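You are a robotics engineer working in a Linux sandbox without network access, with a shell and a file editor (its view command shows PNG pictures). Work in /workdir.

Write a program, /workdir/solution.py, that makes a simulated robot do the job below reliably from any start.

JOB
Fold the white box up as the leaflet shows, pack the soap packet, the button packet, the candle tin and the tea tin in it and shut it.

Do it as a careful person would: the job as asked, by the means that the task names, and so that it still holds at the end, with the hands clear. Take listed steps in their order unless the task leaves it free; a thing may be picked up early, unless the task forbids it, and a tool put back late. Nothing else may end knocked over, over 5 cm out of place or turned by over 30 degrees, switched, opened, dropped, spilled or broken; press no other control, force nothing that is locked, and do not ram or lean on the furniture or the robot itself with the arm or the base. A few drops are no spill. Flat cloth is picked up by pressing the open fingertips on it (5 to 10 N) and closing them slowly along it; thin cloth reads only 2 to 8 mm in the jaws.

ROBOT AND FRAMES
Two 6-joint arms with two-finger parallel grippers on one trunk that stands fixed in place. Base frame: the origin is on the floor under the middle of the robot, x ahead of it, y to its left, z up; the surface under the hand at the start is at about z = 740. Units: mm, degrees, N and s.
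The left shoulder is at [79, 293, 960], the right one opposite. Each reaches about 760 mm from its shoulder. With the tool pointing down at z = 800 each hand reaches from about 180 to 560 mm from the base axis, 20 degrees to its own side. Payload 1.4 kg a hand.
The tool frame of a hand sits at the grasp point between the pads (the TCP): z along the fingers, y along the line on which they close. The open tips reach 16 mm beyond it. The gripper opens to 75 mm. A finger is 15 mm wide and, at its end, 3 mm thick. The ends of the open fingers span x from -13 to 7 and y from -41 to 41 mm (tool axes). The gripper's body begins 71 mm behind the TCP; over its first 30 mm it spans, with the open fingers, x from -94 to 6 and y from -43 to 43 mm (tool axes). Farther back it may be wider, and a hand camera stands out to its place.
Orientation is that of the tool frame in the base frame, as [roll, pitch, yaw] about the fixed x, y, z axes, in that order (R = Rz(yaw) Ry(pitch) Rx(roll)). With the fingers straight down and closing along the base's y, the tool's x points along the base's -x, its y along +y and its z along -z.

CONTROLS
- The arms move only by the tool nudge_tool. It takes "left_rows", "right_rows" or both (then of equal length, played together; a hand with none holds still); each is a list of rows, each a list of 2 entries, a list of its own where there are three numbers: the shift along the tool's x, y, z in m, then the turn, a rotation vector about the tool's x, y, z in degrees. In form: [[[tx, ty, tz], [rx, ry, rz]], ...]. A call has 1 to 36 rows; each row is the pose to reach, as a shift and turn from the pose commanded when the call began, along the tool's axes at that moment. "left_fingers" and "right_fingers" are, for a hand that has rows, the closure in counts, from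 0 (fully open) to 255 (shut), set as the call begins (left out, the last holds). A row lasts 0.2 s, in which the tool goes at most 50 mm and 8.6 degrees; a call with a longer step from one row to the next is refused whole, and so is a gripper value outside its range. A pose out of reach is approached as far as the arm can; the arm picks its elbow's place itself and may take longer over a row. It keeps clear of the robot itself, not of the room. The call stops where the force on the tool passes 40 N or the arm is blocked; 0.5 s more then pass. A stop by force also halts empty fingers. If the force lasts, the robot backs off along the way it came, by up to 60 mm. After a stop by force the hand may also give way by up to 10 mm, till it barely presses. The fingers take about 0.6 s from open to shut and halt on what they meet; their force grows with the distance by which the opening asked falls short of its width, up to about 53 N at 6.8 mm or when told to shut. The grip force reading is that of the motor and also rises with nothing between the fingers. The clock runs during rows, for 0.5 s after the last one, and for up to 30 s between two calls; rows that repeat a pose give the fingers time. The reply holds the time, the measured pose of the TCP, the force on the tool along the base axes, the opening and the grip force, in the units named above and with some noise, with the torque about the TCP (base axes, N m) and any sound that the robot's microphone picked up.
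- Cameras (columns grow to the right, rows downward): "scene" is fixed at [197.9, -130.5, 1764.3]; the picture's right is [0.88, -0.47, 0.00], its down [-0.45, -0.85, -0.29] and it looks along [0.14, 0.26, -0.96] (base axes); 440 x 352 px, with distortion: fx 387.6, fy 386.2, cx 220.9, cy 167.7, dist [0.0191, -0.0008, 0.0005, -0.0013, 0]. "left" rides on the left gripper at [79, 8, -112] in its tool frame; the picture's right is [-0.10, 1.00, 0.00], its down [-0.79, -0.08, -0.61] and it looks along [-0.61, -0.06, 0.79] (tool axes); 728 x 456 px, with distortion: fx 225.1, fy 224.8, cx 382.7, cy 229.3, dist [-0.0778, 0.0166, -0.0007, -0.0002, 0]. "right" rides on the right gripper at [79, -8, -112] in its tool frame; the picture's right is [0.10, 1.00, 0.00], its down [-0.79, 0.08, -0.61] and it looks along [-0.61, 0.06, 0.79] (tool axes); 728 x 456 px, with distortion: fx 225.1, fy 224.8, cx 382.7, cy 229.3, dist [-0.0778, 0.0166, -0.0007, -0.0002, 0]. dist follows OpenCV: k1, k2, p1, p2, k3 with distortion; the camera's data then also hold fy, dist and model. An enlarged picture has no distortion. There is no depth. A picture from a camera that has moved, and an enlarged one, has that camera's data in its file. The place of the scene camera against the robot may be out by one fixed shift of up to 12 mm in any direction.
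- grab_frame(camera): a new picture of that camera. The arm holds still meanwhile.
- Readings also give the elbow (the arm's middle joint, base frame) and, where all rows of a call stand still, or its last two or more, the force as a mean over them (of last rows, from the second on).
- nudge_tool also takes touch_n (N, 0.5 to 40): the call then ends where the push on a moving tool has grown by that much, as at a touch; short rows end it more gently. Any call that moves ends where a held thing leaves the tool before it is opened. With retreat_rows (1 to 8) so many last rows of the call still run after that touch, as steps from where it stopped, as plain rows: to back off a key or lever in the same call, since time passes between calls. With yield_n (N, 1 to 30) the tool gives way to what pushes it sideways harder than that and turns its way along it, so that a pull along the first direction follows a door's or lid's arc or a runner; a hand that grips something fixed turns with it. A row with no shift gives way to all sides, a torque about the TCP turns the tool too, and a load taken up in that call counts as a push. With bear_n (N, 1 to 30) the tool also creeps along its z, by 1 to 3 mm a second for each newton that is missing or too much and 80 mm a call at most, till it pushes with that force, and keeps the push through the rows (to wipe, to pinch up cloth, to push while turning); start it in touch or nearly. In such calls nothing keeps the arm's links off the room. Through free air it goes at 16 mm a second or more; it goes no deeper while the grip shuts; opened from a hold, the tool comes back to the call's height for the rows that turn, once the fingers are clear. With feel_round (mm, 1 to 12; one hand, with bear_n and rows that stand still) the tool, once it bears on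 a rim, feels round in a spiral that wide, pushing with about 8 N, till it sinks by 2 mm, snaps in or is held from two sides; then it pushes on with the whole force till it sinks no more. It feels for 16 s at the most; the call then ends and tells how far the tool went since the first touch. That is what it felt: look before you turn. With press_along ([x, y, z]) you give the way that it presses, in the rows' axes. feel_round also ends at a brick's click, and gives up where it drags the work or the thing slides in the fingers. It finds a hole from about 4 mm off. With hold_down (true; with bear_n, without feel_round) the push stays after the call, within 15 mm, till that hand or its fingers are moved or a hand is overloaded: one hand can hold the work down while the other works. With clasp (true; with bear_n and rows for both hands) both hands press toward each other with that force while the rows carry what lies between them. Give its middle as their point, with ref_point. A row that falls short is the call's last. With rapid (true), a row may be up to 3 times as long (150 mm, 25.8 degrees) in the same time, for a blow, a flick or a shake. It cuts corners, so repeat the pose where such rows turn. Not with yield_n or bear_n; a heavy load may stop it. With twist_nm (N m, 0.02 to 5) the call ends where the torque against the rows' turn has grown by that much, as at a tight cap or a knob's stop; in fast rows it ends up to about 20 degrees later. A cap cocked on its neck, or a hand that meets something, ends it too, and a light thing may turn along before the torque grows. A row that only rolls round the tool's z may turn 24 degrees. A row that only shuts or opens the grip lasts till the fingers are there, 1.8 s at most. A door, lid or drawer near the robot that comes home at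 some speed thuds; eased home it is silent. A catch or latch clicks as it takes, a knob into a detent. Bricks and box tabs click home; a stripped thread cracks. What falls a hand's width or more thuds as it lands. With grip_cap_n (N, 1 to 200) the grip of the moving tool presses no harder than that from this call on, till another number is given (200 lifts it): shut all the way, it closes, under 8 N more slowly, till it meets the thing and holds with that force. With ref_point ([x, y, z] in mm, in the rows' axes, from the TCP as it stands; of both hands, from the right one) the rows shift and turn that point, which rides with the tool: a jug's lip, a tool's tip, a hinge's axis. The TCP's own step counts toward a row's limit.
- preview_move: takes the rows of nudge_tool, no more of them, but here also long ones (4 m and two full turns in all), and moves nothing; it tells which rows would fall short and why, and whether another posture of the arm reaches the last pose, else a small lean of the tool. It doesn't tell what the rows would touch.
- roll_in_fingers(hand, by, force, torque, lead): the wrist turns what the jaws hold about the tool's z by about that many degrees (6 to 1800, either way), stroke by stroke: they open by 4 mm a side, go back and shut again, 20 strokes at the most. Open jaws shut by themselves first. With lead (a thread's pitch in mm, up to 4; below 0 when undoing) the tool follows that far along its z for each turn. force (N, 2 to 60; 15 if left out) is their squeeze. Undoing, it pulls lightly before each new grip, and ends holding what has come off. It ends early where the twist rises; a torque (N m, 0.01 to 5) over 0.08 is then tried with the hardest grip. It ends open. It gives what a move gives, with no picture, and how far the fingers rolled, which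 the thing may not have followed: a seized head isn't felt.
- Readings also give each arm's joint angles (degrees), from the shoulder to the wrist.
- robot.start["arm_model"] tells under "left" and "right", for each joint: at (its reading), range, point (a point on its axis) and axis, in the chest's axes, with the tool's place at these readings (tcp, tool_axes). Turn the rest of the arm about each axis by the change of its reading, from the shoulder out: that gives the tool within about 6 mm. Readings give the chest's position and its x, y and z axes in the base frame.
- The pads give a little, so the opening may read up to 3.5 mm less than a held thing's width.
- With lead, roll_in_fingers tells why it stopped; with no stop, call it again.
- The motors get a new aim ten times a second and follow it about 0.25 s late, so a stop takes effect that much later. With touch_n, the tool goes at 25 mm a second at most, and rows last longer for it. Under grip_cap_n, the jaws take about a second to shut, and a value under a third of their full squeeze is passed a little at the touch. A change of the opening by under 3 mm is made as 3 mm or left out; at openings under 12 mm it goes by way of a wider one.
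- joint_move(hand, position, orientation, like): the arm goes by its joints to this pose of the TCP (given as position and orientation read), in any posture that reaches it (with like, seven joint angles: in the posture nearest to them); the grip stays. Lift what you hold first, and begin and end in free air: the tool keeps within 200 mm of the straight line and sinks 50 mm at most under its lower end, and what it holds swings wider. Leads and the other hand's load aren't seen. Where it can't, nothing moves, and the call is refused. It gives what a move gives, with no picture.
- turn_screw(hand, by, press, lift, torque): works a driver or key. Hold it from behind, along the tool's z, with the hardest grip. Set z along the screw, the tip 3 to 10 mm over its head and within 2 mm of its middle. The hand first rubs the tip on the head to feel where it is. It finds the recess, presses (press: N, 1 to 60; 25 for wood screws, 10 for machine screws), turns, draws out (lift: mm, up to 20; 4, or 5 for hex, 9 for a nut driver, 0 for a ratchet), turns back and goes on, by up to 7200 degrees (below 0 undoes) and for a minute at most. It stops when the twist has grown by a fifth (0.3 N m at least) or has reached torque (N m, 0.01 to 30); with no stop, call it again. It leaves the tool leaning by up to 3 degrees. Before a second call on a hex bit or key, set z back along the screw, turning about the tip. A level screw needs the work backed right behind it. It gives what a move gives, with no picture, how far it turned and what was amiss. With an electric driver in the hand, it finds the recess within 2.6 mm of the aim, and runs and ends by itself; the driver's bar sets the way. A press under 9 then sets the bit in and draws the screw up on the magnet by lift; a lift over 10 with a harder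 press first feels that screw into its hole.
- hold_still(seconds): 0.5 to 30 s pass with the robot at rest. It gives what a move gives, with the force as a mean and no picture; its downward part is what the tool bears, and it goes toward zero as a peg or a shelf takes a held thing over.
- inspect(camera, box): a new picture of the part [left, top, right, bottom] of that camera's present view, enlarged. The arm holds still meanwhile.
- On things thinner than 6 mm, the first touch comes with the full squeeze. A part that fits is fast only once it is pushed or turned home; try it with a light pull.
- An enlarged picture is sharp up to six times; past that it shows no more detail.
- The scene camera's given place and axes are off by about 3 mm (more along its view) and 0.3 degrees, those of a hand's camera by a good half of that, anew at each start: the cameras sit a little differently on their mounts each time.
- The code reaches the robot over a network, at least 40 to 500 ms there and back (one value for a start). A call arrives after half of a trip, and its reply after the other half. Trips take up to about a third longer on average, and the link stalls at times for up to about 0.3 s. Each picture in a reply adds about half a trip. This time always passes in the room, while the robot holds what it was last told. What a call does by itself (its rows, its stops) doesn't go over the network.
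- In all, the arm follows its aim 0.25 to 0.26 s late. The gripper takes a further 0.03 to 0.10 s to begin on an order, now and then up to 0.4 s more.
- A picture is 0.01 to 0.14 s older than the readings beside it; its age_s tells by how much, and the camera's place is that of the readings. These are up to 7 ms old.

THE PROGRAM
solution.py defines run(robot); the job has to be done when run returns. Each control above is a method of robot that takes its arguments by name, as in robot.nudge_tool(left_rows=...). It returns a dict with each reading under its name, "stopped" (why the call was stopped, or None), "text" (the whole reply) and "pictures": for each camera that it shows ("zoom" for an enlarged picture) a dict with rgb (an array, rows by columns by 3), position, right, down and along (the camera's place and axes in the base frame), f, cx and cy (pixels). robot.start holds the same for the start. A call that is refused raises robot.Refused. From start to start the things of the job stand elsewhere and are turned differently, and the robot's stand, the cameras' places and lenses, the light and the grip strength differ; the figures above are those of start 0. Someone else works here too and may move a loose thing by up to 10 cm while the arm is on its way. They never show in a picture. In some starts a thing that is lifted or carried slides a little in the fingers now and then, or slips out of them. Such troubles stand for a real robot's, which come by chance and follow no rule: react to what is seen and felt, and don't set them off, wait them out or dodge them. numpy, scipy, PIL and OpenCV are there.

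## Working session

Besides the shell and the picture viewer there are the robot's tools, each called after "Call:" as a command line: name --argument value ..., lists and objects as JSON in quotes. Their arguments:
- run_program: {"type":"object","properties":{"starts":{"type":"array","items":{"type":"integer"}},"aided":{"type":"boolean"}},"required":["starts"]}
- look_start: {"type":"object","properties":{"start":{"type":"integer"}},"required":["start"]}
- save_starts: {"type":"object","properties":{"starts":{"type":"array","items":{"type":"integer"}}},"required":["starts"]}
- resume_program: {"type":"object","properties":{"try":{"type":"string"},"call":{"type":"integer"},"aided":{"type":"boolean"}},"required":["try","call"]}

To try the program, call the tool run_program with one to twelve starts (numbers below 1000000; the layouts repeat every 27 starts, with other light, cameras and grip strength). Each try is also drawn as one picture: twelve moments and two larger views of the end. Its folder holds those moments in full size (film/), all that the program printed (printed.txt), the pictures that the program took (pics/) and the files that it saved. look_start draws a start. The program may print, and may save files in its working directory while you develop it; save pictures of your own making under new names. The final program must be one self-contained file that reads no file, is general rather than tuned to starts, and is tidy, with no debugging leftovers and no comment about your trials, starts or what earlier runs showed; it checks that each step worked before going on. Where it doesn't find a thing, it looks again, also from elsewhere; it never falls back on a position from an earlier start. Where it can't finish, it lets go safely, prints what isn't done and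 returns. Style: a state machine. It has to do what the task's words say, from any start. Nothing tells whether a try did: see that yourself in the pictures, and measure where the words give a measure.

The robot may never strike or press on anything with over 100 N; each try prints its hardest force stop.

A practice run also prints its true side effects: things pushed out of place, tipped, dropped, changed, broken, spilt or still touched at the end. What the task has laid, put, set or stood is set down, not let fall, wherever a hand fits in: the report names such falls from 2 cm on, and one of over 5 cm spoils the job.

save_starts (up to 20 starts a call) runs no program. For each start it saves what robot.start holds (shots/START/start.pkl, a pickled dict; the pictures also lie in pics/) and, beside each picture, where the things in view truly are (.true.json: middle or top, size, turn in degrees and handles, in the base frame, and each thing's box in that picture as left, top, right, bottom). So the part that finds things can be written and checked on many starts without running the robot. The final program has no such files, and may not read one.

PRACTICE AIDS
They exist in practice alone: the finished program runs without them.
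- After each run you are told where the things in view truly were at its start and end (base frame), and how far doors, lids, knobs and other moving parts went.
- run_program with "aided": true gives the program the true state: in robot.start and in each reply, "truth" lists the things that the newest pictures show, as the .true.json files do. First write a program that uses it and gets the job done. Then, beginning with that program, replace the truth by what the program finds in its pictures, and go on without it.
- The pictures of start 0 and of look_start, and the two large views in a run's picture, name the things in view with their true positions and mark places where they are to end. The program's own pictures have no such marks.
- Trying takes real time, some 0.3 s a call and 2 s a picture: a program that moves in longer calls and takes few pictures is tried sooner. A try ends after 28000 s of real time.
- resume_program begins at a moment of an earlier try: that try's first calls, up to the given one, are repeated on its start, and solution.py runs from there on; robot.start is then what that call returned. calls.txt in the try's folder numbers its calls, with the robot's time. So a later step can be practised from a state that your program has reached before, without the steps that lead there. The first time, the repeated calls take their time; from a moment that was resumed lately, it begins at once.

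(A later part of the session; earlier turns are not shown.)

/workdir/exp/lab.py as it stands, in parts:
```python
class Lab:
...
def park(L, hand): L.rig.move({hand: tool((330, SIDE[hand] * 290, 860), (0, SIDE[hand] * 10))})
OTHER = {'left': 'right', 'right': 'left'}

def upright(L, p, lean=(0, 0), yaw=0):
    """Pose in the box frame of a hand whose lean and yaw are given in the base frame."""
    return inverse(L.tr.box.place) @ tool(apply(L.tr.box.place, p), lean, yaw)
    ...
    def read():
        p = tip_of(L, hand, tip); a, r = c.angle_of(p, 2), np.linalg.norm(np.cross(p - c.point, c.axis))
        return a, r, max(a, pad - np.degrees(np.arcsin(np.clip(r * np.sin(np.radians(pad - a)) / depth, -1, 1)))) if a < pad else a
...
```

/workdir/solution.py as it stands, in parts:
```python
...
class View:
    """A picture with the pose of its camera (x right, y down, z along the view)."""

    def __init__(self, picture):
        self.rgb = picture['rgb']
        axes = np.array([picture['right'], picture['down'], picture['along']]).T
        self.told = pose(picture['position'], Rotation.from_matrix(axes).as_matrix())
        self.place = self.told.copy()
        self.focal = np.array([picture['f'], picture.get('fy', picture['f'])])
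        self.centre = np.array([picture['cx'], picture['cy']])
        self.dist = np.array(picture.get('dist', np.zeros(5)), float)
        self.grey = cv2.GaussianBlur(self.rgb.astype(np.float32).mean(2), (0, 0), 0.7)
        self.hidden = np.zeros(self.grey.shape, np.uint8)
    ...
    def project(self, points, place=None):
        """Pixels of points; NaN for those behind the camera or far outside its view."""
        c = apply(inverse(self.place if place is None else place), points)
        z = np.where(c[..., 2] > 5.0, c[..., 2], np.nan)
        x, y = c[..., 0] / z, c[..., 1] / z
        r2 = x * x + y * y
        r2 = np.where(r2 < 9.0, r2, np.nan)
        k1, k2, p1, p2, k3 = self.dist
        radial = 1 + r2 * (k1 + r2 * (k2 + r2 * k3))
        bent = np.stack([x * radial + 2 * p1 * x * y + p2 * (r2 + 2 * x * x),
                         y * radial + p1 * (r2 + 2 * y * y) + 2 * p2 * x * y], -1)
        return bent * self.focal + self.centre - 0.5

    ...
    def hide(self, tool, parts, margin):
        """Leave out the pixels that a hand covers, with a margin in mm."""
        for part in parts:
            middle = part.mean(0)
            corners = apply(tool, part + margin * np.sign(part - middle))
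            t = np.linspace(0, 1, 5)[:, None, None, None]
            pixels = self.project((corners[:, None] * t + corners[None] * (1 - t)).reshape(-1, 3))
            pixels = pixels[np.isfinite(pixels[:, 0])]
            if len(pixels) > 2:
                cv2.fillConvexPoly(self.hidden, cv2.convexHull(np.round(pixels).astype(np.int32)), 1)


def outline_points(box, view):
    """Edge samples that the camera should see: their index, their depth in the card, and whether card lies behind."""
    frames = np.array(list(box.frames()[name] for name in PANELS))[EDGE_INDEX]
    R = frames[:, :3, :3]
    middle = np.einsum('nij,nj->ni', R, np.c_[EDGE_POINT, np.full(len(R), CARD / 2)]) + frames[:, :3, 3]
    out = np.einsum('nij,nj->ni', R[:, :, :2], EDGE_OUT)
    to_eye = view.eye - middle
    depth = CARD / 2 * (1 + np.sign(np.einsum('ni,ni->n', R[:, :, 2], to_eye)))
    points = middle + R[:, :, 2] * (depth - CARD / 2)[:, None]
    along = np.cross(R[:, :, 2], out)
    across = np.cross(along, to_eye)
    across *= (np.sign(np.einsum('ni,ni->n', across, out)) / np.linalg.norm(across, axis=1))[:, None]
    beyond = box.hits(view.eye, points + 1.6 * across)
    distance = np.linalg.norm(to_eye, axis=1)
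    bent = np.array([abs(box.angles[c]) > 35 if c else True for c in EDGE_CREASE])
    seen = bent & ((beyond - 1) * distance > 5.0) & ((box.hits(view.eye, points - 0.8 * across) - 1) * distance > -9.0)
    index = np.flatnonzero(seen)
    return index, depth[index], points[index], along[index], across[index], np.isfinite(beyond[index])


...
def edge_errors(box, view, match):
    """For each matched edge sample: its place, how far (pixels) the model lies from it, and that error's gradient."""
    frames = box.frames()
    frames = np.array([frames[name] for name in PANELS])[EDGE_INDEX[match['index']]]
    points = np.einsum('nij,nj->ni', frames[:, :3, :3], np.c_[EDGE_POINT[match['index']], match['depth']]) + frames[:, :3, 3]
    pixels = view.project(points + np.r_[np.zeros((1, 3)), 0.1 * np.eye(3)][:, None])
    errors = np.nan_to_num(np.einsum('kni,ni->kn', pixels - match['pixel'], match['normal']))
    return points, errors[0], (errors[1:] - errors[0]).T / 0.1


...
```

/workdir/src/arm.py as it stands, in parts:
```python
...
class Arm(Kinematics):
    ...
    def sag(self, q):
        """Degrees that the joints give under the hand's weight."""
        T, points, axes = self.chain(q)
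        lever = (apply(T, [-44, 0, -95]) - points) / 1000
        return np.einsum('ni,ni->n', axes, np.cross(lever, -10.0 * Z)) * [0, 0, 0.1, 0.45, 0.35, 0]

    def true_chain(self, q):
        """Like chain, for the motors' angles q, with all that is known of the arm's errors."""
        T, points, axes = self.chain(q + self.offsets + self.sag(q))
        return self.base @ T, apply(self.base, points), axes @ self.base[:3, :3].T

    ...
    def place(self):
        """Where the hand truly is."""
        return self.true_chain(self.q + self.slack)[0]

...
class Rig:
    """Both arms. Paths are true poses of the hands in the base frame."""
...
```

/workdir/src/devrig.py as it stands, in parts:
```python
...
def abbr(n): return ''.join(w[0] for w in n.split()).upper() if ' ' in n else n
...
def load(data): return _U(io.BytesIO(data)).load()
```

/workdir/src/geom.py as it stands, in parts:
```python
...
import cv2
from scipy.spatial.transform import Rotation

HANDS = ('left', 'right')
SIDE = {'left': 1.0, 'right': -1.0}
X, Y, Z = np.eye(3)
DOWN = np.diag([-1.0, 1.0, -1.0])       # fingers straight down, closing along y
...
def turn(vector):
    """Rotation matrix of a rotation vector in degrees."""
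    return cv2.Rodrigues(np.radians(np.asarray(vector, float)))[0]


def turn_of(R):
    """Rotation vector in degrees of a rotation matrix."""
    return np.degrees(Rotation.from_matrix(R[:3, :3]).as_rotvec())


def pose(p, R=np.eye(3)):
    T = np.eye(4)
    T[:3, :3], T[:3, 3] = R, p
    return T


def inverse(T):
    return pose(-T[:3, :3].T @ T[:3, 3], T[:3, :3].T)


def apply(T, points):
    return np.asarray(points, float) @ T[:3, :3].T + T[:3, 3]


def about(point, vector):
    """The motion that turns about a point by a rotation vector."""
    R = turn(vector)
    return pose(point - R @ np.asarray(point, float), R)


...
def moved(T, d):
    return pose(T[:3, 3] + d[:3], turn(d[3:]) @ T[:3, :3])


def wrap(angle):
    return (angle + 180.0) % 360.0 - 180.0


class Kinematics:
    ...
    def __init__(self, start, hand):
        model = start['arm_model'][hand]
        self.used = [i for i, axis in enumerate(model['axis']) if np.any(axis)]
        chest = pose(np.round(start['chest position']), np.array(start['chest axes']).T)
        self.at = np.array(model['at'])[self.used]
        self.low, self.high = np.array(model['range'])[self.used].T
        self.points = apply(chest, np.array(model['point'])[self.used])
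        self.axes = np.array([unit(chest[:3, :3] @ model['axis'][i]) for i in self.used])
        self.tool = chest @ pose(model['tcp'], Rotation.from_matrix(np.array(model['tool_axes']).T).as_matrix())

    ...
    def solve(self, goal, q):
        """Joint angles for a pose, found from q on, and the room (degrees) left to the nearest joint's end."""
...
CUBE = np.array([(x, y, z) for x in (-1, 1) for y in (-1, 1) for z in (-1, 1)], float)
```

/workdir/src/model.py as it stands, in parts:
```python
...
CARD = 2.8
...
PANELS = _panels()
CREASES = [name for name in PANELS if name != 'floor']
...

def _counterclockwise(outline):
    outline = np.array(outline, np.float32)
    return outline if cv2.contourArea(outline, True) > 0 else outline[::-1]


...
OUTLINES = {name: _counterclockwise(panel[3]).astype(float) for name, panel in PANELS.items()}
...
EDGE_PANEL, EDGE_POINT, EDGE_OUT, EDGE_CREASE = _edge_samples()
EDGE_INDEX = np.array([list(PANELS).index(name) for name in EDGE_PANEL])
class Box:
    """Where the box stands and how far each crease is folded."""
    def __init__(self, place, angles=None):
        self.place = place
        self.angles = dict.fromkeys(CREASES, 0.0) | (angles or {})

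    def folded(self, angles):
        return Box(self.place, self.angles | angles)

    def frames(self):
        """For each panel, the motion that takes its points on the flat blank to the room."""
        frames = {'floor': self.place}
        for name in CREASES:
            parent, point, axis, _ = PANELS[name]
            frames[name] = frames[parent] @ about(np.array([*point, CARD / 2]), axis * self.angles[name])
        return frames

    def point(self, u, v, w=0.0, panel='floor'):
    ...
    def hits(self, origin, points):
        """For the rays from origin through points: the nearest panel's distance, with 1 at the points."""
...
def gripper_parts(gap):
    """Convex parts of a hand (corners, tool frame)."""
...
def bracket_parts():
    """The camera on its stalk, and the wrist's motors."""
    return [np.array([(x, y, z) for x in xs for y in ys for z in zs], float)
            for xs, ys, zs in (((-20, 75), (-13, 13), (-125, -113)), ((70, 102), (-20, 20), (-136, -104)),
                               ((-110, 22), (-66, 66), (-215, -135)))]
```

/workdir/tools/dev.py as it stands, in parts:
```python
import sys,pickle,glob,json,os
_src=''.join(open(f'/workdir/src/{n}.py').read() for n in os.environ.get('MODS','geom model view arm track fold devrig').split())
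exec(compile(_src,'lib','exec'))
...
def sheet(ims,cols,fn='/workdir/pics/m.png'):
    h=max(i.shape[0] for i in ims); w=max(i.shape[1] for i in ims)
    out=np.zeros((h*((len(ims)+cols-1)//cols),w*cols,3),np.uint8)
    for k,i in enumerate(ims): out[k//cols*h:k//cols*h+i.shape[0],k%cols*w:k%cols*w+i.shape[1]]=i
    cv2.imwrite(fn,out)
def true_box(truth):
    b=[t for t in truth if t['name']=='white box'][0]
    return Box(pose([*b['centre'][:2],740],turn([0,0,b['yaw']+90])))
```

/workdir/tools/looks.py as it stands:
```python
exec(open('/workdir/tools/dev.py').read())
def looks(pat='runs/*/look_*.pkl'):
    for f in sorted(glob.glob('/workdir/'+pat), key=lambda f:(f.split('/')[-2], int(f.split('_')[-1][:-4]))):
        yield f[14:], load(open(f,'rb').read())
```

View /workdir/pics/m.png

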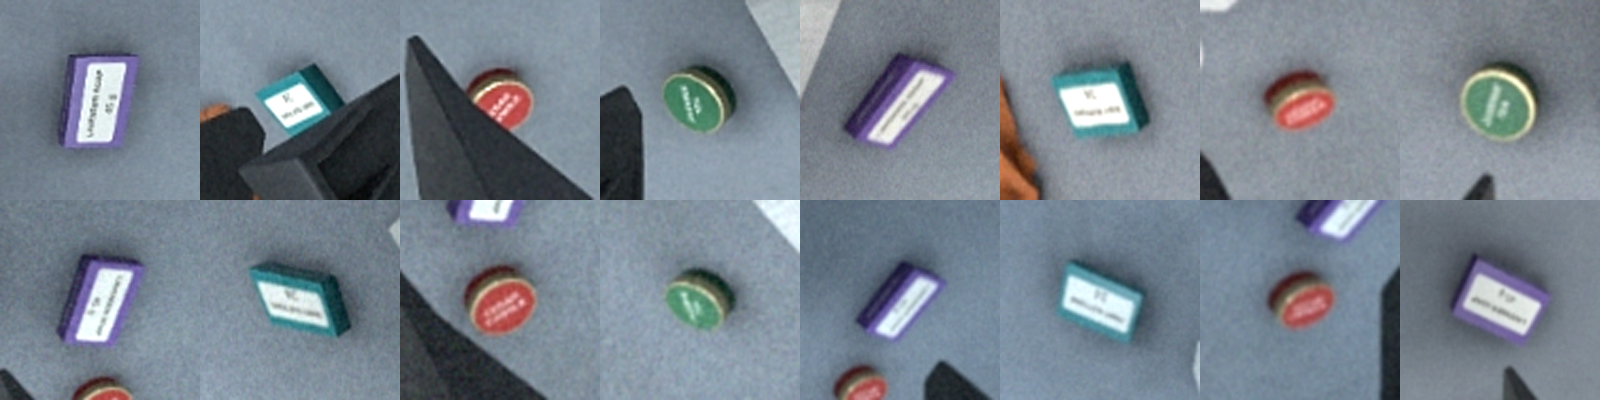

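```bash
cd /workdir && cat > src/view.py <<'E'


# ---------------------------------------------------------------- pictures

class View:
    """A picture with the pose of its camera (x right, y down, z along the view).

    The card is warmer in colour than the table, in light and shade alike, and its cut edges are warmer still.
    """

    def __init__(self, picture):
        axes = np.array([picture['right'], picture['down'], picture['along']]).T
        self.told = pose(picture['position'], Rotation.from_matrix(axes).as_matrix())
        self.place = self.told.copy()
        self.focal = np.array([picture['f'], picture.get('fy', picture['f'])])
        self.centre = np.array([picture['cx'], picture['cy']])
        self.dist = np.array(picture.get('dist', np.zeros(5)), float)
        self.rgb = picture['rgb']
        level = np.log(cv2.GaussianBlur(self.rgb.astype(np.float32), (0, 0), 0.8) + 6.0)
        self.light = level.mean(2)
        self.tint = level[..., [0, 2]] - level[..., 1:2]
        self.warm = level[..., 0] - level[..., 2]
        self.hidden = np.zeros(self.light.shape, np.uint8)
        self.smoothed = {}

    @property
    def eye(self):
        return self.place[:3, 3]

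    def project(self, points):
        """Pixels of points; NaN for those behind the camera or far outside its view."""
        c = apply(inverse(self.place), points)
        z = np.where(c[..., 2] > 5.0, c[..., 2], np.nan)
        x, y = c[..., 0] / z, c[..., 1] / z
        r2 = x * x + y * y
        r2 = np.where(r2 < 9.0, r2, np.nan)
        k1, k2, p1, p2, k3 = self.dist
        radial = 1 + r2 * (k1 + r2 * (k2 + r2 * k3))
        bent = np.stack([x * radial + 2 * p1 * x * y + p2 * (r2 + 2 * x * x),
                         y * radial + p1 * (r2 + 2 * y * y) + 2 * p2 * x * y], -1)
        return bent * self.focal + self.centre - 0.5

    def on_level(self, pixel, height):
        """The point at a height that a pixel shows."""
        K = np.array([[self.focal[0], 0, self.centre[0] - 0.5], [0, self.focal[1], self.centre[1] - 0.5], [0, 0, 1]])
        criteria = (cv2.TERM_CRITERIA_COUNT, 25, 0)
        flat = cv2.undistortPointsIter(np.array([[pixel]], float), K, self.dist, None, None, criteria)[0, 0]
        ray = self.place[:3, :3] @ [*flat, 1.0]
        return self.eye + ray * (height - self.eye[2]) / ray[2]

    def sample(self, image, pixels, outside=np.nan):
        pixels = np.nan_to_num(pixels, nan=-99.0).astype(np.float32)
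        return cv2.remap(image, pixels[..., 0], pixels[..., 1], cv2.INTER_LINEAR, borderValue=(outside,) * 4)

    def masked(self, image):
        return np.where(self.hidden.reshape(image.shape[:2] + (1,) * (image.ndim - 2)), np.float32('nan'), image)

    def hide(self, tool, parts, margin):
        """Leave out the pixels that a hand covers, with a margin in mm."""
        for part in parts:
            middle = part.mean(0)
            corners = apply(tool, part + margin * np.sign(part - middle))
            t = np.linspace(0, 1, 5)[:, None, None, None]
            pixels = self.project((corners[:, None] * t + corners[None] * (1 - t)).reshape(-1, 3))
            pixels = pixels[np.isfinite(pixels[:, 0])]
            if len(pixels) > 2:
                cv2.fillConvexPoly(self.hidden, cv2.convexHull(np.round(pixels).astype(np.int32)), 1)

    def edge_strength(self, pixels, normals, cut, blur):
        """How much the pixels look like the card's outline, or like a cut edge: about 1 or more if they do."""
        if blur not in self.smoothed:
            self.smoothed[blur] = [self.masked(cv2.GaussianBlur(image, (0, 0), blur))
                                   for image in (self.warm, self.warm + 0.3 * self.light)]
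        warm, card = self.smoothed[blur]
        near, far = normals * (0.8 + 1.3 * blur), normals * (2.5 + 2.0 * blur)
        step = self.sample(card, pixels - near) - self.sample(card, pixels + near)
        ridge = self.sample(warm, pixels) - np.maximum(self.sample(warm, pixels - far), self.sample(warm, pixels + far))
        return np.where(cut, ridge * (9.0 + 3.0 * blur), step * 11.0)


class Edges:
    """The samples of the box's edges that a view should show: outlines against the table, and cut edges that face it."""

    def __init__(self, box, view, without=()):
        frames = np.array(list(box.frames().values()))[EDGE_INDEX]
        R = frames[:, :3, :3]
        middle = np.einsum('nij,nj->ni', R, np.c_[EDGE_POINT, np.full(len(R), CARD / 2)]) + frames[:, :3, 3]
        out = np.einsum('nij,nj->ni', R[:, :, :2], EDGE_OUT)
        to_eye = view.eye - middle
        distance = np.linalg.norm(to_eye, axis=1)
        width = CARD * np.einsum('ni,ni->n', out, to_eye) * view.focal[0] / distance ** 2
        cut = (EDGE_CREASE == '') & (width > 0.9)
        depth = CARD / 2 * (1 + ~cut * np.sign(np.einsum('ni,ni->n', R[:, :, 2], to_eye)))
        points = middle + R[:, :, 2] * (depth - CARD / 2)[:, None]
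        along = np.cross(R[:, :, 2], out)
        across = np.cross(along, to_eye)
        across *= (np.sign(np.einsum('ni,ni->n', across, out)) / np.linalg.norm(across, axis=1))[:, None]
        pixels = view.project(points)
        bent = np.array([abs(box.angles[name]) > 35 if name else True for name in EDGE_CREASE])
        k = np.flatnonzero(bent & ~np.isin(EDGE_PANEL, without) & (view.sample(view.hidden, pixels[None], 1)[0] == 0))
        behind = (box.hits(view.eye, points[k] + 2.0 * across[k]) - 1) * distance[k]
        before = (box.hits(view.eye, points[k] - 0.8 * across[k]) - 1) * distance[k]
        k = k[np.where(cut[k], behind > 5.0, np.isinf(behind)) & (before > -9.0)]
        self.index, self.depth, self.points, self.pixels, self.cut = k, depth[k], points[k], pixels[k], cut[k]
        self.tangents = view.project(points[k] + along[k]) - self.pixels
        normals = self.tangents[:, ::-1] * [1, -1] / (np.linalg.norm(self.tangents, axis=1)[:, None] + 1e-9)
        outward = np.einsum('ni,ni->n', normals, view.project(points[k] + across[k]) - self.pixels)
        self.normals = normals * np.sign(outward)[:, None]
        self.view = view

    def scores(self, motions, blur, every=1):
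        """How well the edges lie on those of the picture after each of the motions."""
        if not len(self.index):
            return np.zeros(len(motions))
        points = self.points[::every] @ motions[:, :3, :3].transpose(0, 2, 1) + motions[:, None, :3, 3]
        strength = self.view.edge_strength(self.view.project(points), self.normals[::every], self.cut[::every], blur)
        return np.nansum(np.clip(strength, 0, 1) - 0.35, axis=1)

    def match(self, reach):
        """Look across each edge, up to reach pixels, for where the picture has it."""
        steps = np.arange(-reach - 0.5, reach + 0.6, 0.5)
        self.found, self.expected = np.zeros((2, len(self.index)), bool)
        self.seen = self.pixels
        if not len(self.index):
            return self
        lines = self.pixels + steps[:, None, None] * self.normals
        strength = np.mean([self.view.edge_strength(lines + t * self.tangents, self.normals, self.cut, 0.6)
                            for t in (-1.3, 0.0, 1.3)], axis=0)
        before, here, after = strength[:-2], strength[1:-1], strength[2:]
        merit = np.where((here >= before) & (here > after), np.minimum(here, 2.0), 0.0)
        best = (merit * (1 - 0.5 * (steps[1:-1, None] / (reach + 1)) ** 2)).argmax(0), np.arange(len(self.index))
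        a, b, c = before[best], here[best], after[best]
        offset = steps[1:-1][best[0]] + 0.25 * (a - c) / np.minimum(a - 2 * b + c, -1e-6)
        self.expected = np.isfinite(strength[len(steps) // 2 - 2:len(steps) // 2 + 3]).all(0)
        self.found = self.expected & (merit[best] > 0.45)
        self.seen = self.pixels + offset[:, None] * self.normals
        return self

    def errors(self, box):
        """For each edge sample found: its place, how far (pixels) the model lies from it, and that error's gradient."""
        index = self.index[self.found]
        frames = np.array(list(box.frames().values()))[EDGE_INDEX[index]]
        points = np.einsum('nij,nj->ni', frames[:, :3, :3], np.c_[EDGE_POINT[index], self.depth[self.found]])
        points += frames[:, :3, 3]
        pixels = self.view.project(points + np.r_[np.zeros((1, 3)), 0.1 * np.eye(3)][:, None])
        errors = np.nan_to_num(np.einsum('kni,ni->kn', pixels - self.seen[self.found], self.normals[self.found]))
        return points, errors[0], (errors[1:] - errors[0]).T / 0.1
E
cat > src/track.py <<'E'


# ---------------------------------------------------------------- following the box

ANCESTORS = np.array([[crease in lineage(name) for crease in CREASES] for name in PANELS])


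class Tracker:
    """Fits the box, the arms' errors and the cameras' mounts to pictures, and keeps how sure each of them is.

    The state's parts: the box's shift and turn, its creases, and each arm's joint offsets, camera mount and base.
    """
    PLACE, FOLDS = slice(0, 6), slice(6, 20)
    JOINTS = {'left': slice(20, 26), 'right': slice(26, 32)}
    MOUNT = {'left': slice(32, 38), 'right': slice(38, 44)}
    BASE = {'left': slice(44, 50), 'right': slice(50, 56)}
    SIZE = 56
    PLAY = np.array([0.05, 0.05, 0.05, 0.1, 0.1, 0.1])    # degrees of backlash, anew in every picture

    def __init__(self, rig):
        self.rig, self.box = rig, None
        self.mounts = {hand: np.eye(4) for hand in HANDS}
        mount, joints, base = [1.3, 1.3, 1.3, 0.15, 0.15, 0.15], [1, 1, 1.5, 2.5, 2.5, 2.5], [8, 4, 3, 0.6, 0.8, 0.01]
        self.spread = np.diag(np.r_[40, 40, 0.3, 0.01, 0.01, 10, np.full(len(CREASES), 0.01), joints, joints,
                                    mount, mount, base, base] ** 2)
        self.found = self.expected = dict.fromkeys(PANELS, 0)

    def doubt(self, shift, spin, folds):
        """The box may have slid or turned, and its creases may have moved, by about so much."""
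        self.spread[[0, 1, 5], [0, 1, 5]] += np.array([shift, shift, spin]) ** 2
        for name, degrees in folds.items():
            k = self.FOLDS.start + CREASES.index(name)
            self.spread[k, k] += degrees ** 2

    def view(self, hand, picture):
        """The picture that a hand's camera has just taken, with the arms masked out."""
        view, own = View(picture), self.rig.arms[hand]
        view.hand, view.q, view.on_hand = hand, own.q + own.slack, inverse(own.reading) @ view.told
        self.seat(view)
        view.hide(own.place, gripper_parts(own.gap), 2.5)
        other = self.rig.arms[OTHER[hand]]
        view.hide(other.place, gripper_parts(other.gap) + bracket_parts(), 5.0)
        joints = other.true_chain(other.q)[1]
        for a, b in ((1, 2), (2, 3), (3, 4)):
            for p in np.linspace(joints[a], joints[b], 6):
                view.hide(pose(p), [42.0 * CUBE], 0.0)
        return view

    def seat(self, view, play=0.0):
        """Give a view its camera's true pose."""
        tool, view.joints, view.axes = self.rig.arms[view.hand].true_chain(view.q + play)
        view.place = tool @ view.on_hand @ self.mounts[view.hand]

    def save(self):
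        return self.box, self.spread.copy(), dict(self.mounts), [(arm.offsets, arm.base) for arm in self.rig.arms.values()]

    def restore(self, saved):
        self.box, self.spread, self.mounts = saved[0], saved[1].copy(), dict(saved[2])
        for arm, errors in zip(self.rig.arms.values(), saved[3]):
            arm.offsets, arm.base = errors

    def step(self, d):
        angles = {name: self.box.angles[name] + change for name, change in zip(CREASES, d[self.FOLDS])}
        self.box = Box(moved(self.box.place, d[self.PLACE]), angles)
        for hand, arm in self.rig.arms.items():
            arm.offsets = arm.offsets + d[self.JOINTS[hand]]
            shift, spin = d[self.BASE[hand]].reshape(2, 3)
            arm.base = pose(shift) @ about(arm.points[0], spin) @ arm.base
            self.mounts[hand] = self.mounts[hand] @ moved(np.eye(4), d[self.MOUNT[hand]])

    def slopes(self, edges):
        """The edges' errors, and how they change with the state and with the joints' play."""
        view = edges.view
        points, errors, gradient = edges.errors(self.box)

        def turning(centres, axes):
            return np.radians(np.einsum('nki,ki->nk', np.cross(points[:, None] - centres, gradient[:, None]), axes))

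        J = np.zeros((len(errors), self.SIZE))
        J[:, self.PLACE] = np.c_[gradient, turning(self.box.place[None, :3, 3], np.eye(3))]
        frames = self.box.frames()
        centres = np.array([apply(frames[name], [*PANELS[name][1], CARD / 2]) for name in CREASES])
        axes = np.array([frames[name][:3, :3] @ PANELS[name][2] for name in CREASES])
        J[:, self.FOLDS] = turning(centres, axes) * ANCESTORS[EDGE_INDEX[edges.index[edges.found]]]
        J[:, self.MOUNT[view.hand]] = -np.c_[gradient @ view.place[:3, :3], turning(view.eye[None], view.place[:3, :3].T)]
        J[:, self.JOINTS[view.hand]] = play = -turning(view.joints, view.axes)
        J[:, self.BASE[view.hand]] = -np.c_[gradient, turning(view.joints[:1], np.eye(3))]
        return errors, J, play

    def fit(self, views, reaches, apparent=None):
        """Bring the state to what the views show. Gives the share of the expected edges that were found in place.

        apparent: the box as each view seems to show it, where that is far from what the state would have it show.
        """
        size = self.SIZE + 6 * len(views)
        prior = np.diag(np.r_[np.zeros(self.SIZE), np.tile(self.PLAY ** -2, len(views))])
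        prior[:self.SIZE, :self.SIZE] = np.linalg.inv(self.spread)
        total = np.zeros(size)
        plays = total[self.SIZE:].reshape(-1, 6)
        for view in views:
            self.seat(view)
        for reach in reaches:
            matches = [Edges(box, view).match(reach) for view, box in zip(views, apparent or [self.box] * len(views))]
            for scale in [40.0, 20.0, 10.0] * bool(apparent) + [0.3 * reach] * 3:
                H, g, fitting = prior.copy(), prior @ total, []
                for k, edges in enumerate(matches):
                    errors, J, play = self.slopes(edges)
                    J = np.c_[J, np.zeros((len(J), 6 * k)), play, np.zeros((len(J), 6 * (len(views) - k - 1)))]
                    weight = 1 / (1 + (errors / scale) ** 2) ** 2 / (0.2 + 0.3 * reach) ** 2
                    H += J.T @ (J * weight[:, None])
                    g += J.T @ (weight * errors)
                    fitting.append(edges.index[edges.found][np.abs(errors) < 1.3])
                d = -np.linalg.solve(H, g)
                total += d
                self.step(d)
                for view, play in zip(views, plays):
                    self.seat(view, play)
            apparent = None
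        self.spread = np.linalg.inv(H)[:self.SIZE, :self.SIZE]
        self.found, self.expected = (
            dict(zip(PANELS, np.bincount(EDGE_INDEX[np.concatenate(index)], minlength=len(PANELS))))
            for index in (fitting, [edges.index[edges.expected] for edges in matches]))
        return sum(self.found.values()) / max(sum(self.expected.values()), 40)

    def search_place(self, views, steps, step, without):
        """Try the box at so many steps (mm) to each side, and turned a little, and keep the best place."""
        shifts = step * np.arange(-steps, steps + 1)
        spins = 0.45 * step * np.arange(-(steps // 2), steps // 2 + 1)
        middle = self.box.point(50, 0)
        motions = np.array([pose([x, y, 0]) @ spun for spun in [about(middle, spin * Z) for spin in spins]
                            for x in shifts for y in shifts])
        scores = sum(Edges(self.box, view, without).scores(motions, 0.55 * step, 3) for view in views)
        self.box = Box(motions[np.argmax(scores)] @ self.box.place, self.box.angles)

    def search_fold(self, views, name, low, high, without):
        """Try a crease at the angles from low to high, and keep the best."""
        boxes = [self.box.folded({name: angle}) for angle in np.arange(low, high + 1, 3.0)]
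        scores = [sum(Edges(box, view, without).scores(np.eye(4)[None], 1.2)[0] for view in views) for box in boxes]
        self.box = boxes[np.argmax(scores)]

    def follow(self, views, ranges, far=False):
        """Find the box again after it was handled; ranges holds the least and most angle of the creases in doubt."""
        def beyond(names):
            return [panel for panel in PANELS if set(lineage(panel)) & set(names)]

        for view in views:
            self.seat(view)
        names = [name for name in CREASES if name in ranges]
        if far:
            self.search_place(views, 14, 8.0, beyond(names))
        self.search_place(views, 7, 3.0, beyond(names))
        for k, name in enumerate(names):
            self.search_fold(views, name, *ranges[name], beyond(names[k + 1:]))
        bent = {name: 2.5 if name in ranges or abs(angle) > 3 else 0.2 for name, angle in self.box.angles.items()}
        self.doubt(15.0, 6.0, bent)
        return self.fit(views, (5, 3, 2))
E
python3 - <<'E'
import re
s=open('/workdir/src/geom.py').read()
s=s.replace("SIDE = {'left': 1.0, 'right': -1.0}\n","OTHER = {'left': 'right', 'right': 'left'}\nSIDE = {'left': 1.0, 'right': -1.0}\nTABLE = 740.0\n")
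open('/workdir/src/geom.py','w').write(s)
s=open('/workdir/src/model.py').read()
s=s.replace('''def _counterclockwise(''','''def lineage(name):
    """A panel and those that join it to the floor."""
    return [] if name == 'floor' else [name] + lineage(PANELS[name][0])


def _counterclockwise(''',1)
s=s.replace('''        self.angles = dict.fromkeys(CREASES, 0.0) | (angles or {})
''','''        self.angles = dict.fromkeys(CREASES, 0.0) | (angles or {})
        self._frames = None
''')
s=s.replace('''        frames = {'floor': self.place}
        for name in CREASES:
            parent, point, axis, _ = PANELS[name]
            frames[name] = frames[parent] @ about(np.array([*point, CARD / 2]), axis * self.angles[name])
        return frames
''','''        if self._frames is None:
            frames = self._frames = {'floor': self.place}
            for name in CREASES:
                parent, point, axis, _ = PANELS[name]
                frames[name] = frames[parent] @ about(np.array([*point, CARD / 2]), axis * self.angles[name])
        return self._frames
''')
open('/workdir/src/model.py','w').write(s)
E
cat > tools/t_follow.py <<'E'
exec(open('/workdir/tools/looks.py').read())
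import time
rng=np.random.default_rng(int(sys.argv[1]) if len(sys.argv)>1 else 0); seen=set()
for f,(old,views,t,b) in looks():
    key=(tuple(b['centre']),round(sum(old.box.angles.values())))
    if key in seen or len(views)<2 and '028' not in f and '037' not in f: continue
    seen.add(key)
    tr=Tracker(old.rig); keep=np.r_[0:44,50:62]; tr.spread=old.spread[np.ix_(keep,keep)]; tr.mounts={h:old.mounts[h] for h in HANDS}
    V=[]
    for v in views:
        n=View(dict(rgb=v.rgb,right=v.told[:3,0],down=v.told[:3,1],along=v.told[:3,2],position=v.told[:3,3],f=v.focal[0],fy=v.focal[1],cx=v.centre[0],cy=v.centre[1],dist=v.dist))
        n.hidden,n.hand,n.q,n.on_hand=v.hidden,v.camera,v.q,v.on_hand; V.append(n)
    A=old.box.angles|t; latched=A['inner']>80 and A['rim']>85
    if 'LS' and abs(A['left front ear'])<30: R={'left side':(0,110),'right side':(0,110)}
    elif A['front']<20: R={n:(0,120) for n in CREASES if 'ear' in n}
    elif not latched: R={'front':(0,96),'rim':(0,96),'inner':(0,110)}
    elif A['flap']<20: R={'left wing':(0,120),'right wing':(0,120)}
    else: R={'flap':(0,120)}
    tr.box=Box(pose([*(b['centre'][:2]+rng.uniform(-13,13,2)),740],turn([0,0,b['yaw']+90+rng.uniform(-3,3)])),{k:(sum(R[k])/2 if k in R else a+rng.uniform(-4,4)*(a>10)) for k,a in A.items()})
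    t0=time.time(); sh=tr.follow(V,R)
    print(f[:3],f[17:-4],f'{sh:.2f} {time.time()-t0:.1f}s',tr.box.place[:2,3]-b['centre'][:2],round(wrap(turn_of(tr.box.place)[2]-b['yaw']-90),1),' '.join(f'{abbr(k)}{A[k]:.0f}{a-A[k]:+.0f}' for k,a in tr.box.angles.items() if abs(a-A[k])>2.5))
E
python3 tools/t_follow.py
```

```text
021 114 0.94 0.6s [ 1.1 -0.6] -1.0 
021 140 0.80 0.5s [ 1.4 -0.7] -0.9 
021 166 0.86 0.5s [ 1.3 -0.8] -0.7 
022 148 0.91 0.6s [ 1.2 -1.2] -0.9 
025 47 0.89 0.5s [ 1.3 -0.3] -0.6 
025 141 0.88 0.6s [ 0.7 -0.6] -0.3 
026 176 0.94 0.5s [ 0.2 -0.9] -0.4 
027 36 0.94 0.5s [ 0.4 -0.8] -0.5 
028 70 0.94 0.5s [ 0.8 -1.1] -0.7 
028 89 0.89 0.3s [ 0.6 -0.8] -0.7 LS6-5
028 149 0.88 0.3s [1.2 0.2] -0.8 LS81-3
028 194 0.93 0.5s [ 1.3 -0.1] -0.7 
031 274 0.89 1.1s [ 0.3 -0.7] -0.8 
031 290 0.86 1.2s [ 1. -1.] -0.0 RBE75+4
031 310 0.84 1.1s [ 1.9 -0.3] -0.1 RFE80+3 RBE75+9
032 310 0.85 1.2s [ 1.4 -0.6] -0.1 RBE75-6
035 385 0.09 0.8s [-13.1 -11.8] -6.6 front85+6 rim32+22 LFE89+4 LBE75-3
036 290 0.87 1.2s [ 0.4 -1. ] -0.2 RBE75+4
036 385 0.70 0.9s [ 1.  -1.8] -0.7 front52-3 inner60+5
037 318 0.58 1.1s [-0.7  1.8] -0.4 LFE80+22 RFE80-3 RBE75-48
037 345 0.70 0.4s [ 1.3 -0.8] -0.9 front54+33 rim30+6 inner6+47 RFE82+3
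037 383 0.81 0.8s [ 1.6 -1. ] -0.5 front90-3 rim72-24 inner106+3 LS81+7 LFE90+3 LBE74+4
038 407 0.77 0.7s [ 2.  -1.4] -0.6 front89-4 inner85+3 RS90+3
039 425 0.88 0.6s [ 0.5 -1. ] -0.9 rim94-4 inner85-3
040 426 0.89 0.6s [ 0.2 -0.4] -0.2 inner85+4 LFE90-3 RFE90+3
040 540 0.86 0.6s [0.8 0.6] -0.2 inner85-3 LFE90-3
040 558 0.71 0.7s [ 2.  -0.8] -1.0 LFE90+3 LBE74+4 RW27+3
040 614 0.72 0.4s [ 1.6 -1.1] -1.1 rim94+5 inner85+5 LBE74+3 RS90+4 RFE90-4
041 558 0.76 0.6s [ 0.9 -0.6] 0.0 front89-3 inner85+4 LFE90+3 LW97-12
041 576 0.68 0.8s [ 0.2 -0.5] -0.1 
041 649 0.64 0.5s [ 0.5 -0.1] -0.3 
042 667 0.86 0.6s [1.3 0.5] -0.9 inner85+3 LFE90-4
042 685 0.66 0.8s [ 0.5 -0.7] -0.9 inner85-3 LFE90+3
042 760 0.62 0.5s [ 0.4 -0.2] -0.9 
043 751 0.68 0.6s [ 0.4 -0.6] -0.9 front89-3 rim94+3 inner85+4 LFE90+4 LW97-11 RW95+3
043 769 0.66 0.8s [ 1.2 -0.8] -0.0 LFE90-4 RW95+3
043 846 0.65 0.5s [ 1.  -0.2] -1.2 inner85+3 RW95+3
045 835 0.61 0.5s [ 1.  -0.1] -0.9 front89-3 flap57+3 RFE90+3
```

```bash
cd /workdir && cat > src/find.py <<'E'


# ---------------------------------------------------------------- finding things

CELL = 5.0
MAP_X, MAP_Y = np.arange(90.0, 800.0, CELL), np.arange(-620.0, 621.0, CELL)
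MAP = np.stack(np.broadcast_arrays(MAP_X[:, None], MAP_Y, TABLE), -1)
MIDDLE = (np.abs(MAP[..., 0] - 420) < 150) & (np.abs(MAP[..., 1]) < 450)


def cell_of(p):
    return tuple(np.clip(np.round((np.asarray(p)[:2] - MAP[0, 0, :2]) / CELL).astype(int), 0, np.array(MAP.shape[:2]) - 1))


def paint(cells, points):
    """Mark the cells within the hull of some points."""
    corners = np.round((np.asarray(points)[:, :2] - MAP[0, 0, :2]) / CELL)[:, ::-1].astype(np.int32)
    return cv2.fillConvexPoly(cells, cv2.convexHull(corners), 1)


def footprint(box, cells=None):
    """The cells under the box."""
    cells = np.zeros(MAP.shape[:2], np.uint8) if cells is None else cells
    for name, frame in box.frames().items():
        paint(cells, apply(frame, np.c_[OUTLINES[name], np.zeros(len(OUTLINES[name]))]))
    return cells


def distance_to(cells):
    """For each cell, how far (mm) the nearest marked one is."""
    return CELL * cv2.distanceTransform((cells == 0).astype(np.uint8), cv2.DIST_L2, 5)


def from_above(view, image):
    """An image laid out on the map; NaN where the view does not show the cell."""
    return view.sample(view.masked(cv2.GaussianBlur(image, (0, 0), 1.5)), view.project(MAP))


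def table_tint(view):
    return np.nanmedian(from_above(view, view.tint)[MIDDLE], axis=0)


def find_blank(views):
    """The flat blank as each of the views shows it, even if its camera is not quite where it is thought to be."""
    cards = []
    for view in views:
        warm = from_above(view, view.warm)
        cards.append(np.nan_to_num(np.clip((warm - np.nanmedian(warm[MIDDLE])) / 0.1, 0, 1) - 0.5).astype(np.float32))
    headings, origin = np.arange(0, 360, 3), (70, 124)
    scores, cells = np.zeros((len(views), len(headings))), {}
    for k, heading in enumerate(headings):
        inside = footprint(Box(pose(MAP[origin], turn(heading * Z))))
        around = (distance_to(inside) < 28) & (inside == 0)
        shape = (inside / inside.sum() - around / around.sum()).astype(np.float32)[origin[0] - 68:origin[0] + 69,
                                                                                   origin[1] - 68:origin[1] + 69]
        for i, card in enumerate(cards):
            match = cv2.filter2D(card, -1, shape, borderType=cv2.BORDER_CONSTANT)
            scores[i, k], cells[i, k] = match.max(), np.unravel_index(match.argmax(), match.shape)
    near = np.abs(wrap(headings - headings[scores.sum(0).argmax()])) < 10
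    return [Box(pose(MAP[cells[i, k]], turn(headings[k] * Z))) for i, k in enumerate((scores * near).argmax(1))]


class Table:
    """The free part of the table: its front edge, the foot of what stands behind the box, and what else lies there."""

    def __init__(self, views, tints, blank, things):
        bare, weight = np.zeros((2,) + MAP.shape[:2])
        for view in views:
            off = from_above(view, view.tint) - tints[view.hand]
            steepness = (view.eye[2] - TABLE) / np.linalg.norm(MAP - view.eye, axis=-1)
            sure = np.isfinite(off[..., 0]) * np.clip(steepness - 0.3, 0, 1) ** 2
            bare += sure * (np.nan_to_num(np.abs(off[..., 0] - off[..., 1]) + 0.7 * np.abs(off[..., 0] + off[..., 1])) < 0.04)
            weight += sure
        loose = footprint(blank)
        for thing in things:
            paint(loose, thing.corners())
        bare = ((bare > 0.4 * weight) | (distance_to(loose) < 25)).astype(np.uint8)
        self.bare = cv2.medianBlur(bare, 5) > 0
        lane = np.abs(MAP_Y) < 300
        known = (weight > 0) & (distance_to(loose) >= 25) & lane
        taken = (known & ~self.bare).sum(1) / np.maximum(known.sum(1), 1)
        self.front = max(MAP_X[(taken > 0.5) & (MAP_X < 330)], default=MAP_X[0])
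        self.back = min(MAP_X[(taken > 0.12) & (MAP_X > self.front + 400)], default=MAP_X[-1])


class Thing:
    """One of the things to pack, and where it was last seen."""

    def __init__(self, name, hue, size, is_round):
        self.name, self.hue, self.size, self.is_round = name, hue, np.array(size, float), is_round
        self.place, self.yaw = None, 0.0

    def corners(self, state=None, level=TABLE):
        x, y, yaw = state if state is not None else (*self.place[:2], self.yaw)
        ring = [turn(a * Z)[:2, 0] for a in range(0, 360, 15)] if self.is_round else CUBE[::2, :2]
        shape = np.array([[*(p * self.size[:2] / 2), z] for p in ring for z in (0, self.size[2])])
        return apply(pose([x, y, level], turn(yaw * Z)), shape)

    def patches(self, view, tint):
        """The pixels of each patch of the thing's colour that is in full view."""
        off = view.tint - tint
        strong = (np.hypot(off[..., 0], off[..., 1]) > 0.2) & (view.light > np.median(view.light) - 1.0) & (view.hidden == 0)
        own = strong & (np.abs(wrap(np.degrees(np.arctan2(off[..., 1], off[..., 0])) - self.hue)) < 15)
        own = cv2.morphologyEx(own.astype(np.uint8), cv2.MORPH_OPEN, np.ones((2, 2), np.uint8))
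        count, labels, stats, _ = cv2.connectedComponentsWithStats(cv2.dilate(own, np.ones((9, 9), np.uint8)))
        border = cv2.dilate(np.pad(view.hidden[1:-1, 1:-1], 1, constant_values=1), np.ones((3, 3), np.uint8)) > 0
        for k in np.argsort(-stats[1:, cv2.CC_STAT_AREA])[:4] + 1:
            patch = (labels == k) & strong
            if patch.sum() > 50 and (patch & border).sum() < 4:
                yield np.argwhere(patch)[:, ::-1]

    def seek(self, view, tint, level=TABLE):
        """Fit the thing's outline to the view: (distance from the camera, place, yaw), or None if it is not there."""
        ways = np.array([turn(a * Z)[:2, 0] for a in range(0, 360, 12)]).T
        best = None
        for pixels in self.patches(view, tint):
            reach = np.sort(pixels @ ways, axis=0)[-2] - 0.3
            guess = view.on_level(pixels.mean(0), level + 0.6 * self.size[2])
            distance = np.linalg.norm(guess - view.eye)
            if distance > 650 or (guess - view.eye) @ view.place[:3, 2] < 0:
                continue
            for yaw in (0,) if self.is_round else (0, 60, 120):
                fit = least_squares(lambda s: np.nan_to_num((view.project(self.corners(s, level)) @ ways).max(0) - reach, nan=50),
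                                    [*guess[:2], yaw], max_nfev=25)
                misfit = np.sqrt(np.mean(fit.fun ** 2)) / (0.9 + 250 / distance)
                if misfit < 1 and (best is None or misfit < best[0]):
                    best = misfit, distance, np.array([*fit.x[:2], level]), fit.x[2]
        return best and best[1:]


def things_to_pack():
    return [Thing('soap packet', 62, (62, 40, 19), False), Thing('button packet', 182, (56, 38, 18), False),
            Thing('candle tin', -9, (46, 46, 20), True), Thing('tea tin', 222, (44, 44, 20), True)]
E
sed -i 's/^from scipy.spatial.transform import Rotation/from scipy.optimize import least_squares\n&/' src/geom.py
sed -i "s/'geom model view arm track fold devrig'/'geom model view arm track find fold devrig'/" tools/dev.py
cat > tools/t_find.py <<'E'
exec(open('/workdir/tools/dev.py').read())
import time,warnings; warnings.simplefilter('ignore')
class R: pass
ims=[]
for s in list(range(29))+[54,55]:
    r=R(); r.start=st=pickle.load(open(f'shots/{s}/start.pkl','rb')); rig=Rig(r); tr=Tracker(rig); t0=time.time()
    T={t['name']:t for c in ('scene','left','right') for t in json.load(open(f'shots/{s}/pics/000_{c}.true.json'))['things']}
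    V=[tr.view(h,st['pictures'][h]) for h in HANDS]; app=find_blank(V); tr.box=app[0]; sh=tr.fit(V,(12,7,4,3,2),app)
    b=T['white box']; D=pose([*b['centre'][:2],740],turn([0,0,b['yaw']+90]))@inverse(tr.box.place)
    out=f"{s} {sh:.2f} {tr.box.place[:2,3]-b['centre'][:2]} {turn_of(D)[2]:.1f}"
    tints={v.hand:table_tint(v) for v in V}; things=things_to_pack()
    for th in things:
        f=sorted([x for x in (th.seek(v,tints[v.hand]) for v in V) if x],key=lambda x:x[0])
        if f: th.place,th.yaw=f[0][1:]; out+=f" | {np.linalg.norm(apply(D,th.place)[:2]-T[th.name]['centre'][:2]):.0f}"+('' if th.is_round else f" {(th.yaw+turn_of(D)[2]-T[th.name]['yaw']+90)%180-90:.0f}")
        else: out+=' | --'
    tb=Table(V,tints,tr.box,[t for t in things if t.place is not None]); print(out,'E',tb.front,'L',tb.back,f'{time.time()-t0:.1f}s')
    im=cv2.cvtColor((tb.bare*200-footprint(tr.box)*90).clip(0).astype(np.uint8),cv2.COLOR_GRAY2BGR); im[cell_of([tb.front,0])[0]]=im[cell_of([tb.back,0])[0]]=(0,0,255); im=np.ascontiguousarray(im[::-1,::-1]); cv2.putText(im,str(s),(3,14),0,0.5,(0,255,255),1); ims.append(im)
sheet(ims[:30],6)
E
python3 tools/t_find.py
```

```text
0 0.97 [-3.  -0.2] 0.2 | -- | -- | 3 | -- E 150.0 L 660.0 1.0s
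1 0.97 [-1.5 -1.1] 0.4 | -- | -- | 2 | -- E 120.0 L 665.0 1.0s
2 0.91 [-1.4 -7.5] 1.5 | 3 1 | -- | 1 | -- E 90.0 L 645.0 1.0s
3 0.97 [-1.6 -0.8] -0.7 | 4 1 | -- | 3 | -- E 210.0 L 680.0 1.0s
4 0.95 [5.4 2.6] -0.4 | -- | 1 -2 | -- | -- E 250.0 L 655.0 1.0s
5 0.98 [-0.   0.1] 0.2 | -- | -- | 1 | -- E 90.0 L 620.0 1.1s
6 0.98 [-6.2 -0.6] -0.4 | -- | -- | 1 | -- E 210.0 L 795.0 1.0s
7 0.92 [11.7  0.9] -0.6 | 1 1 | -- | -- | -- E 130.0 L 620.0 1.1s
8 1.00 [-13.5   2.7] -1.2 | -- | -- | 0 | -- E 205.0 L 795.0 1.1s
9 0.92 [ 5.7 -0.4] -0.3 | 1 4 | 1 1 | 2 | -- E 125.0 L 620.0 1.0s
10 0.98 [9.5 0.3] -1.9 | 1 0 | 2 -0 | 3 | -- E 90.0 L 495.0 1.1s
11 0.99 [-0.3 -2. ] -0.5 | -- | -- | 1 | -- E 135.0 L 620.0 1.0s
12 0.97 [-3.1  0.7] 1.5 | -- | -- | -- | -- E 205.0 L 625.0 1.0s
13 0.94 [-1.8 -0.3] 0.4 | 0 0 | -- | 2 | -- E 105.0 L 570.0 1.1s
14 0.94 [-2.4  0.4] 0.1 | -- | -- | -- | -- E 260.0 L 665.0 1.0s
15 0.97 [ 4.7 -3.5] 0.2 | -- | -- | 2 | -- E 210.0 L 700.0 1.2s
16 0.97 [-2.2 -3.7] -0.7 | 1 0 | 3 -2 | 2 | -- E 210.0 L 715.0 1.1s
17 0.81 [-16.3  -5.2] 1.4 | 2 2 | -- | -- | -- E 250.0 L 655.0 1.0s
18 0.94 [-0.  -0.6] 0.2 | 3 -1 | -- | -- | -- E 150.0 L 605.0 1.1s
19 0.96 [-2.2  2.1] -0.7 | -- | -- | 1 | -- E 215.0 L 725.0 1.1s
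20 0.98 [ 3.4 -0.5] 0.3 | 1 2 | -- | 2 | -- E 165.0 L 665.0 1.1s
21 0.98 [7.9 6.7] -2.2 | -- | -- | 1 | -- E 230.0 L 755.0 1.0s
22 0.93 [-1.8  0.3] -2.2 | 2 -1 | 1 -1 | 4 | -- E 90.0 L 605.0 1.0s
23 0.98 [-8.2  3.6] -1.5 | 1 1 | 3 0 | -- | -- E 255.0 L 795.0 1.0s
24 0.97 [ 4.9 -0.7] 1.3 | -- | -- | -- | -- E 215.0 L 700.0 0.9s
25 0.97 [ 2.3 -0.1] -1.2 | -- | -- | -- | -- E 215.0 L 685.0 0.9s
26 0.98 [-0.   5.2] -0.3 | -- | 2 1 | -- | -- E 165.0 L 575.0 0.9s
27 0.97 [-3.9  0.2] -0.2 | -- | -- | 3 | -- E 90.0 L 495.0 0.9s
28 0.97 [0.1 3.3] 0.2 | -- | -- | 2 | -- E 180.0 L 670.0 1.0s
54 0.98 [-4.6 -2.2] 0.3 | -- | 2 -0 | 3 | -- E 90.0 L 495.0 1.0s
55 0.97 [-1.5  3.7] 0.3 | -- | -- | 2 | -- E 160.0 L 665.0 1.0s
```

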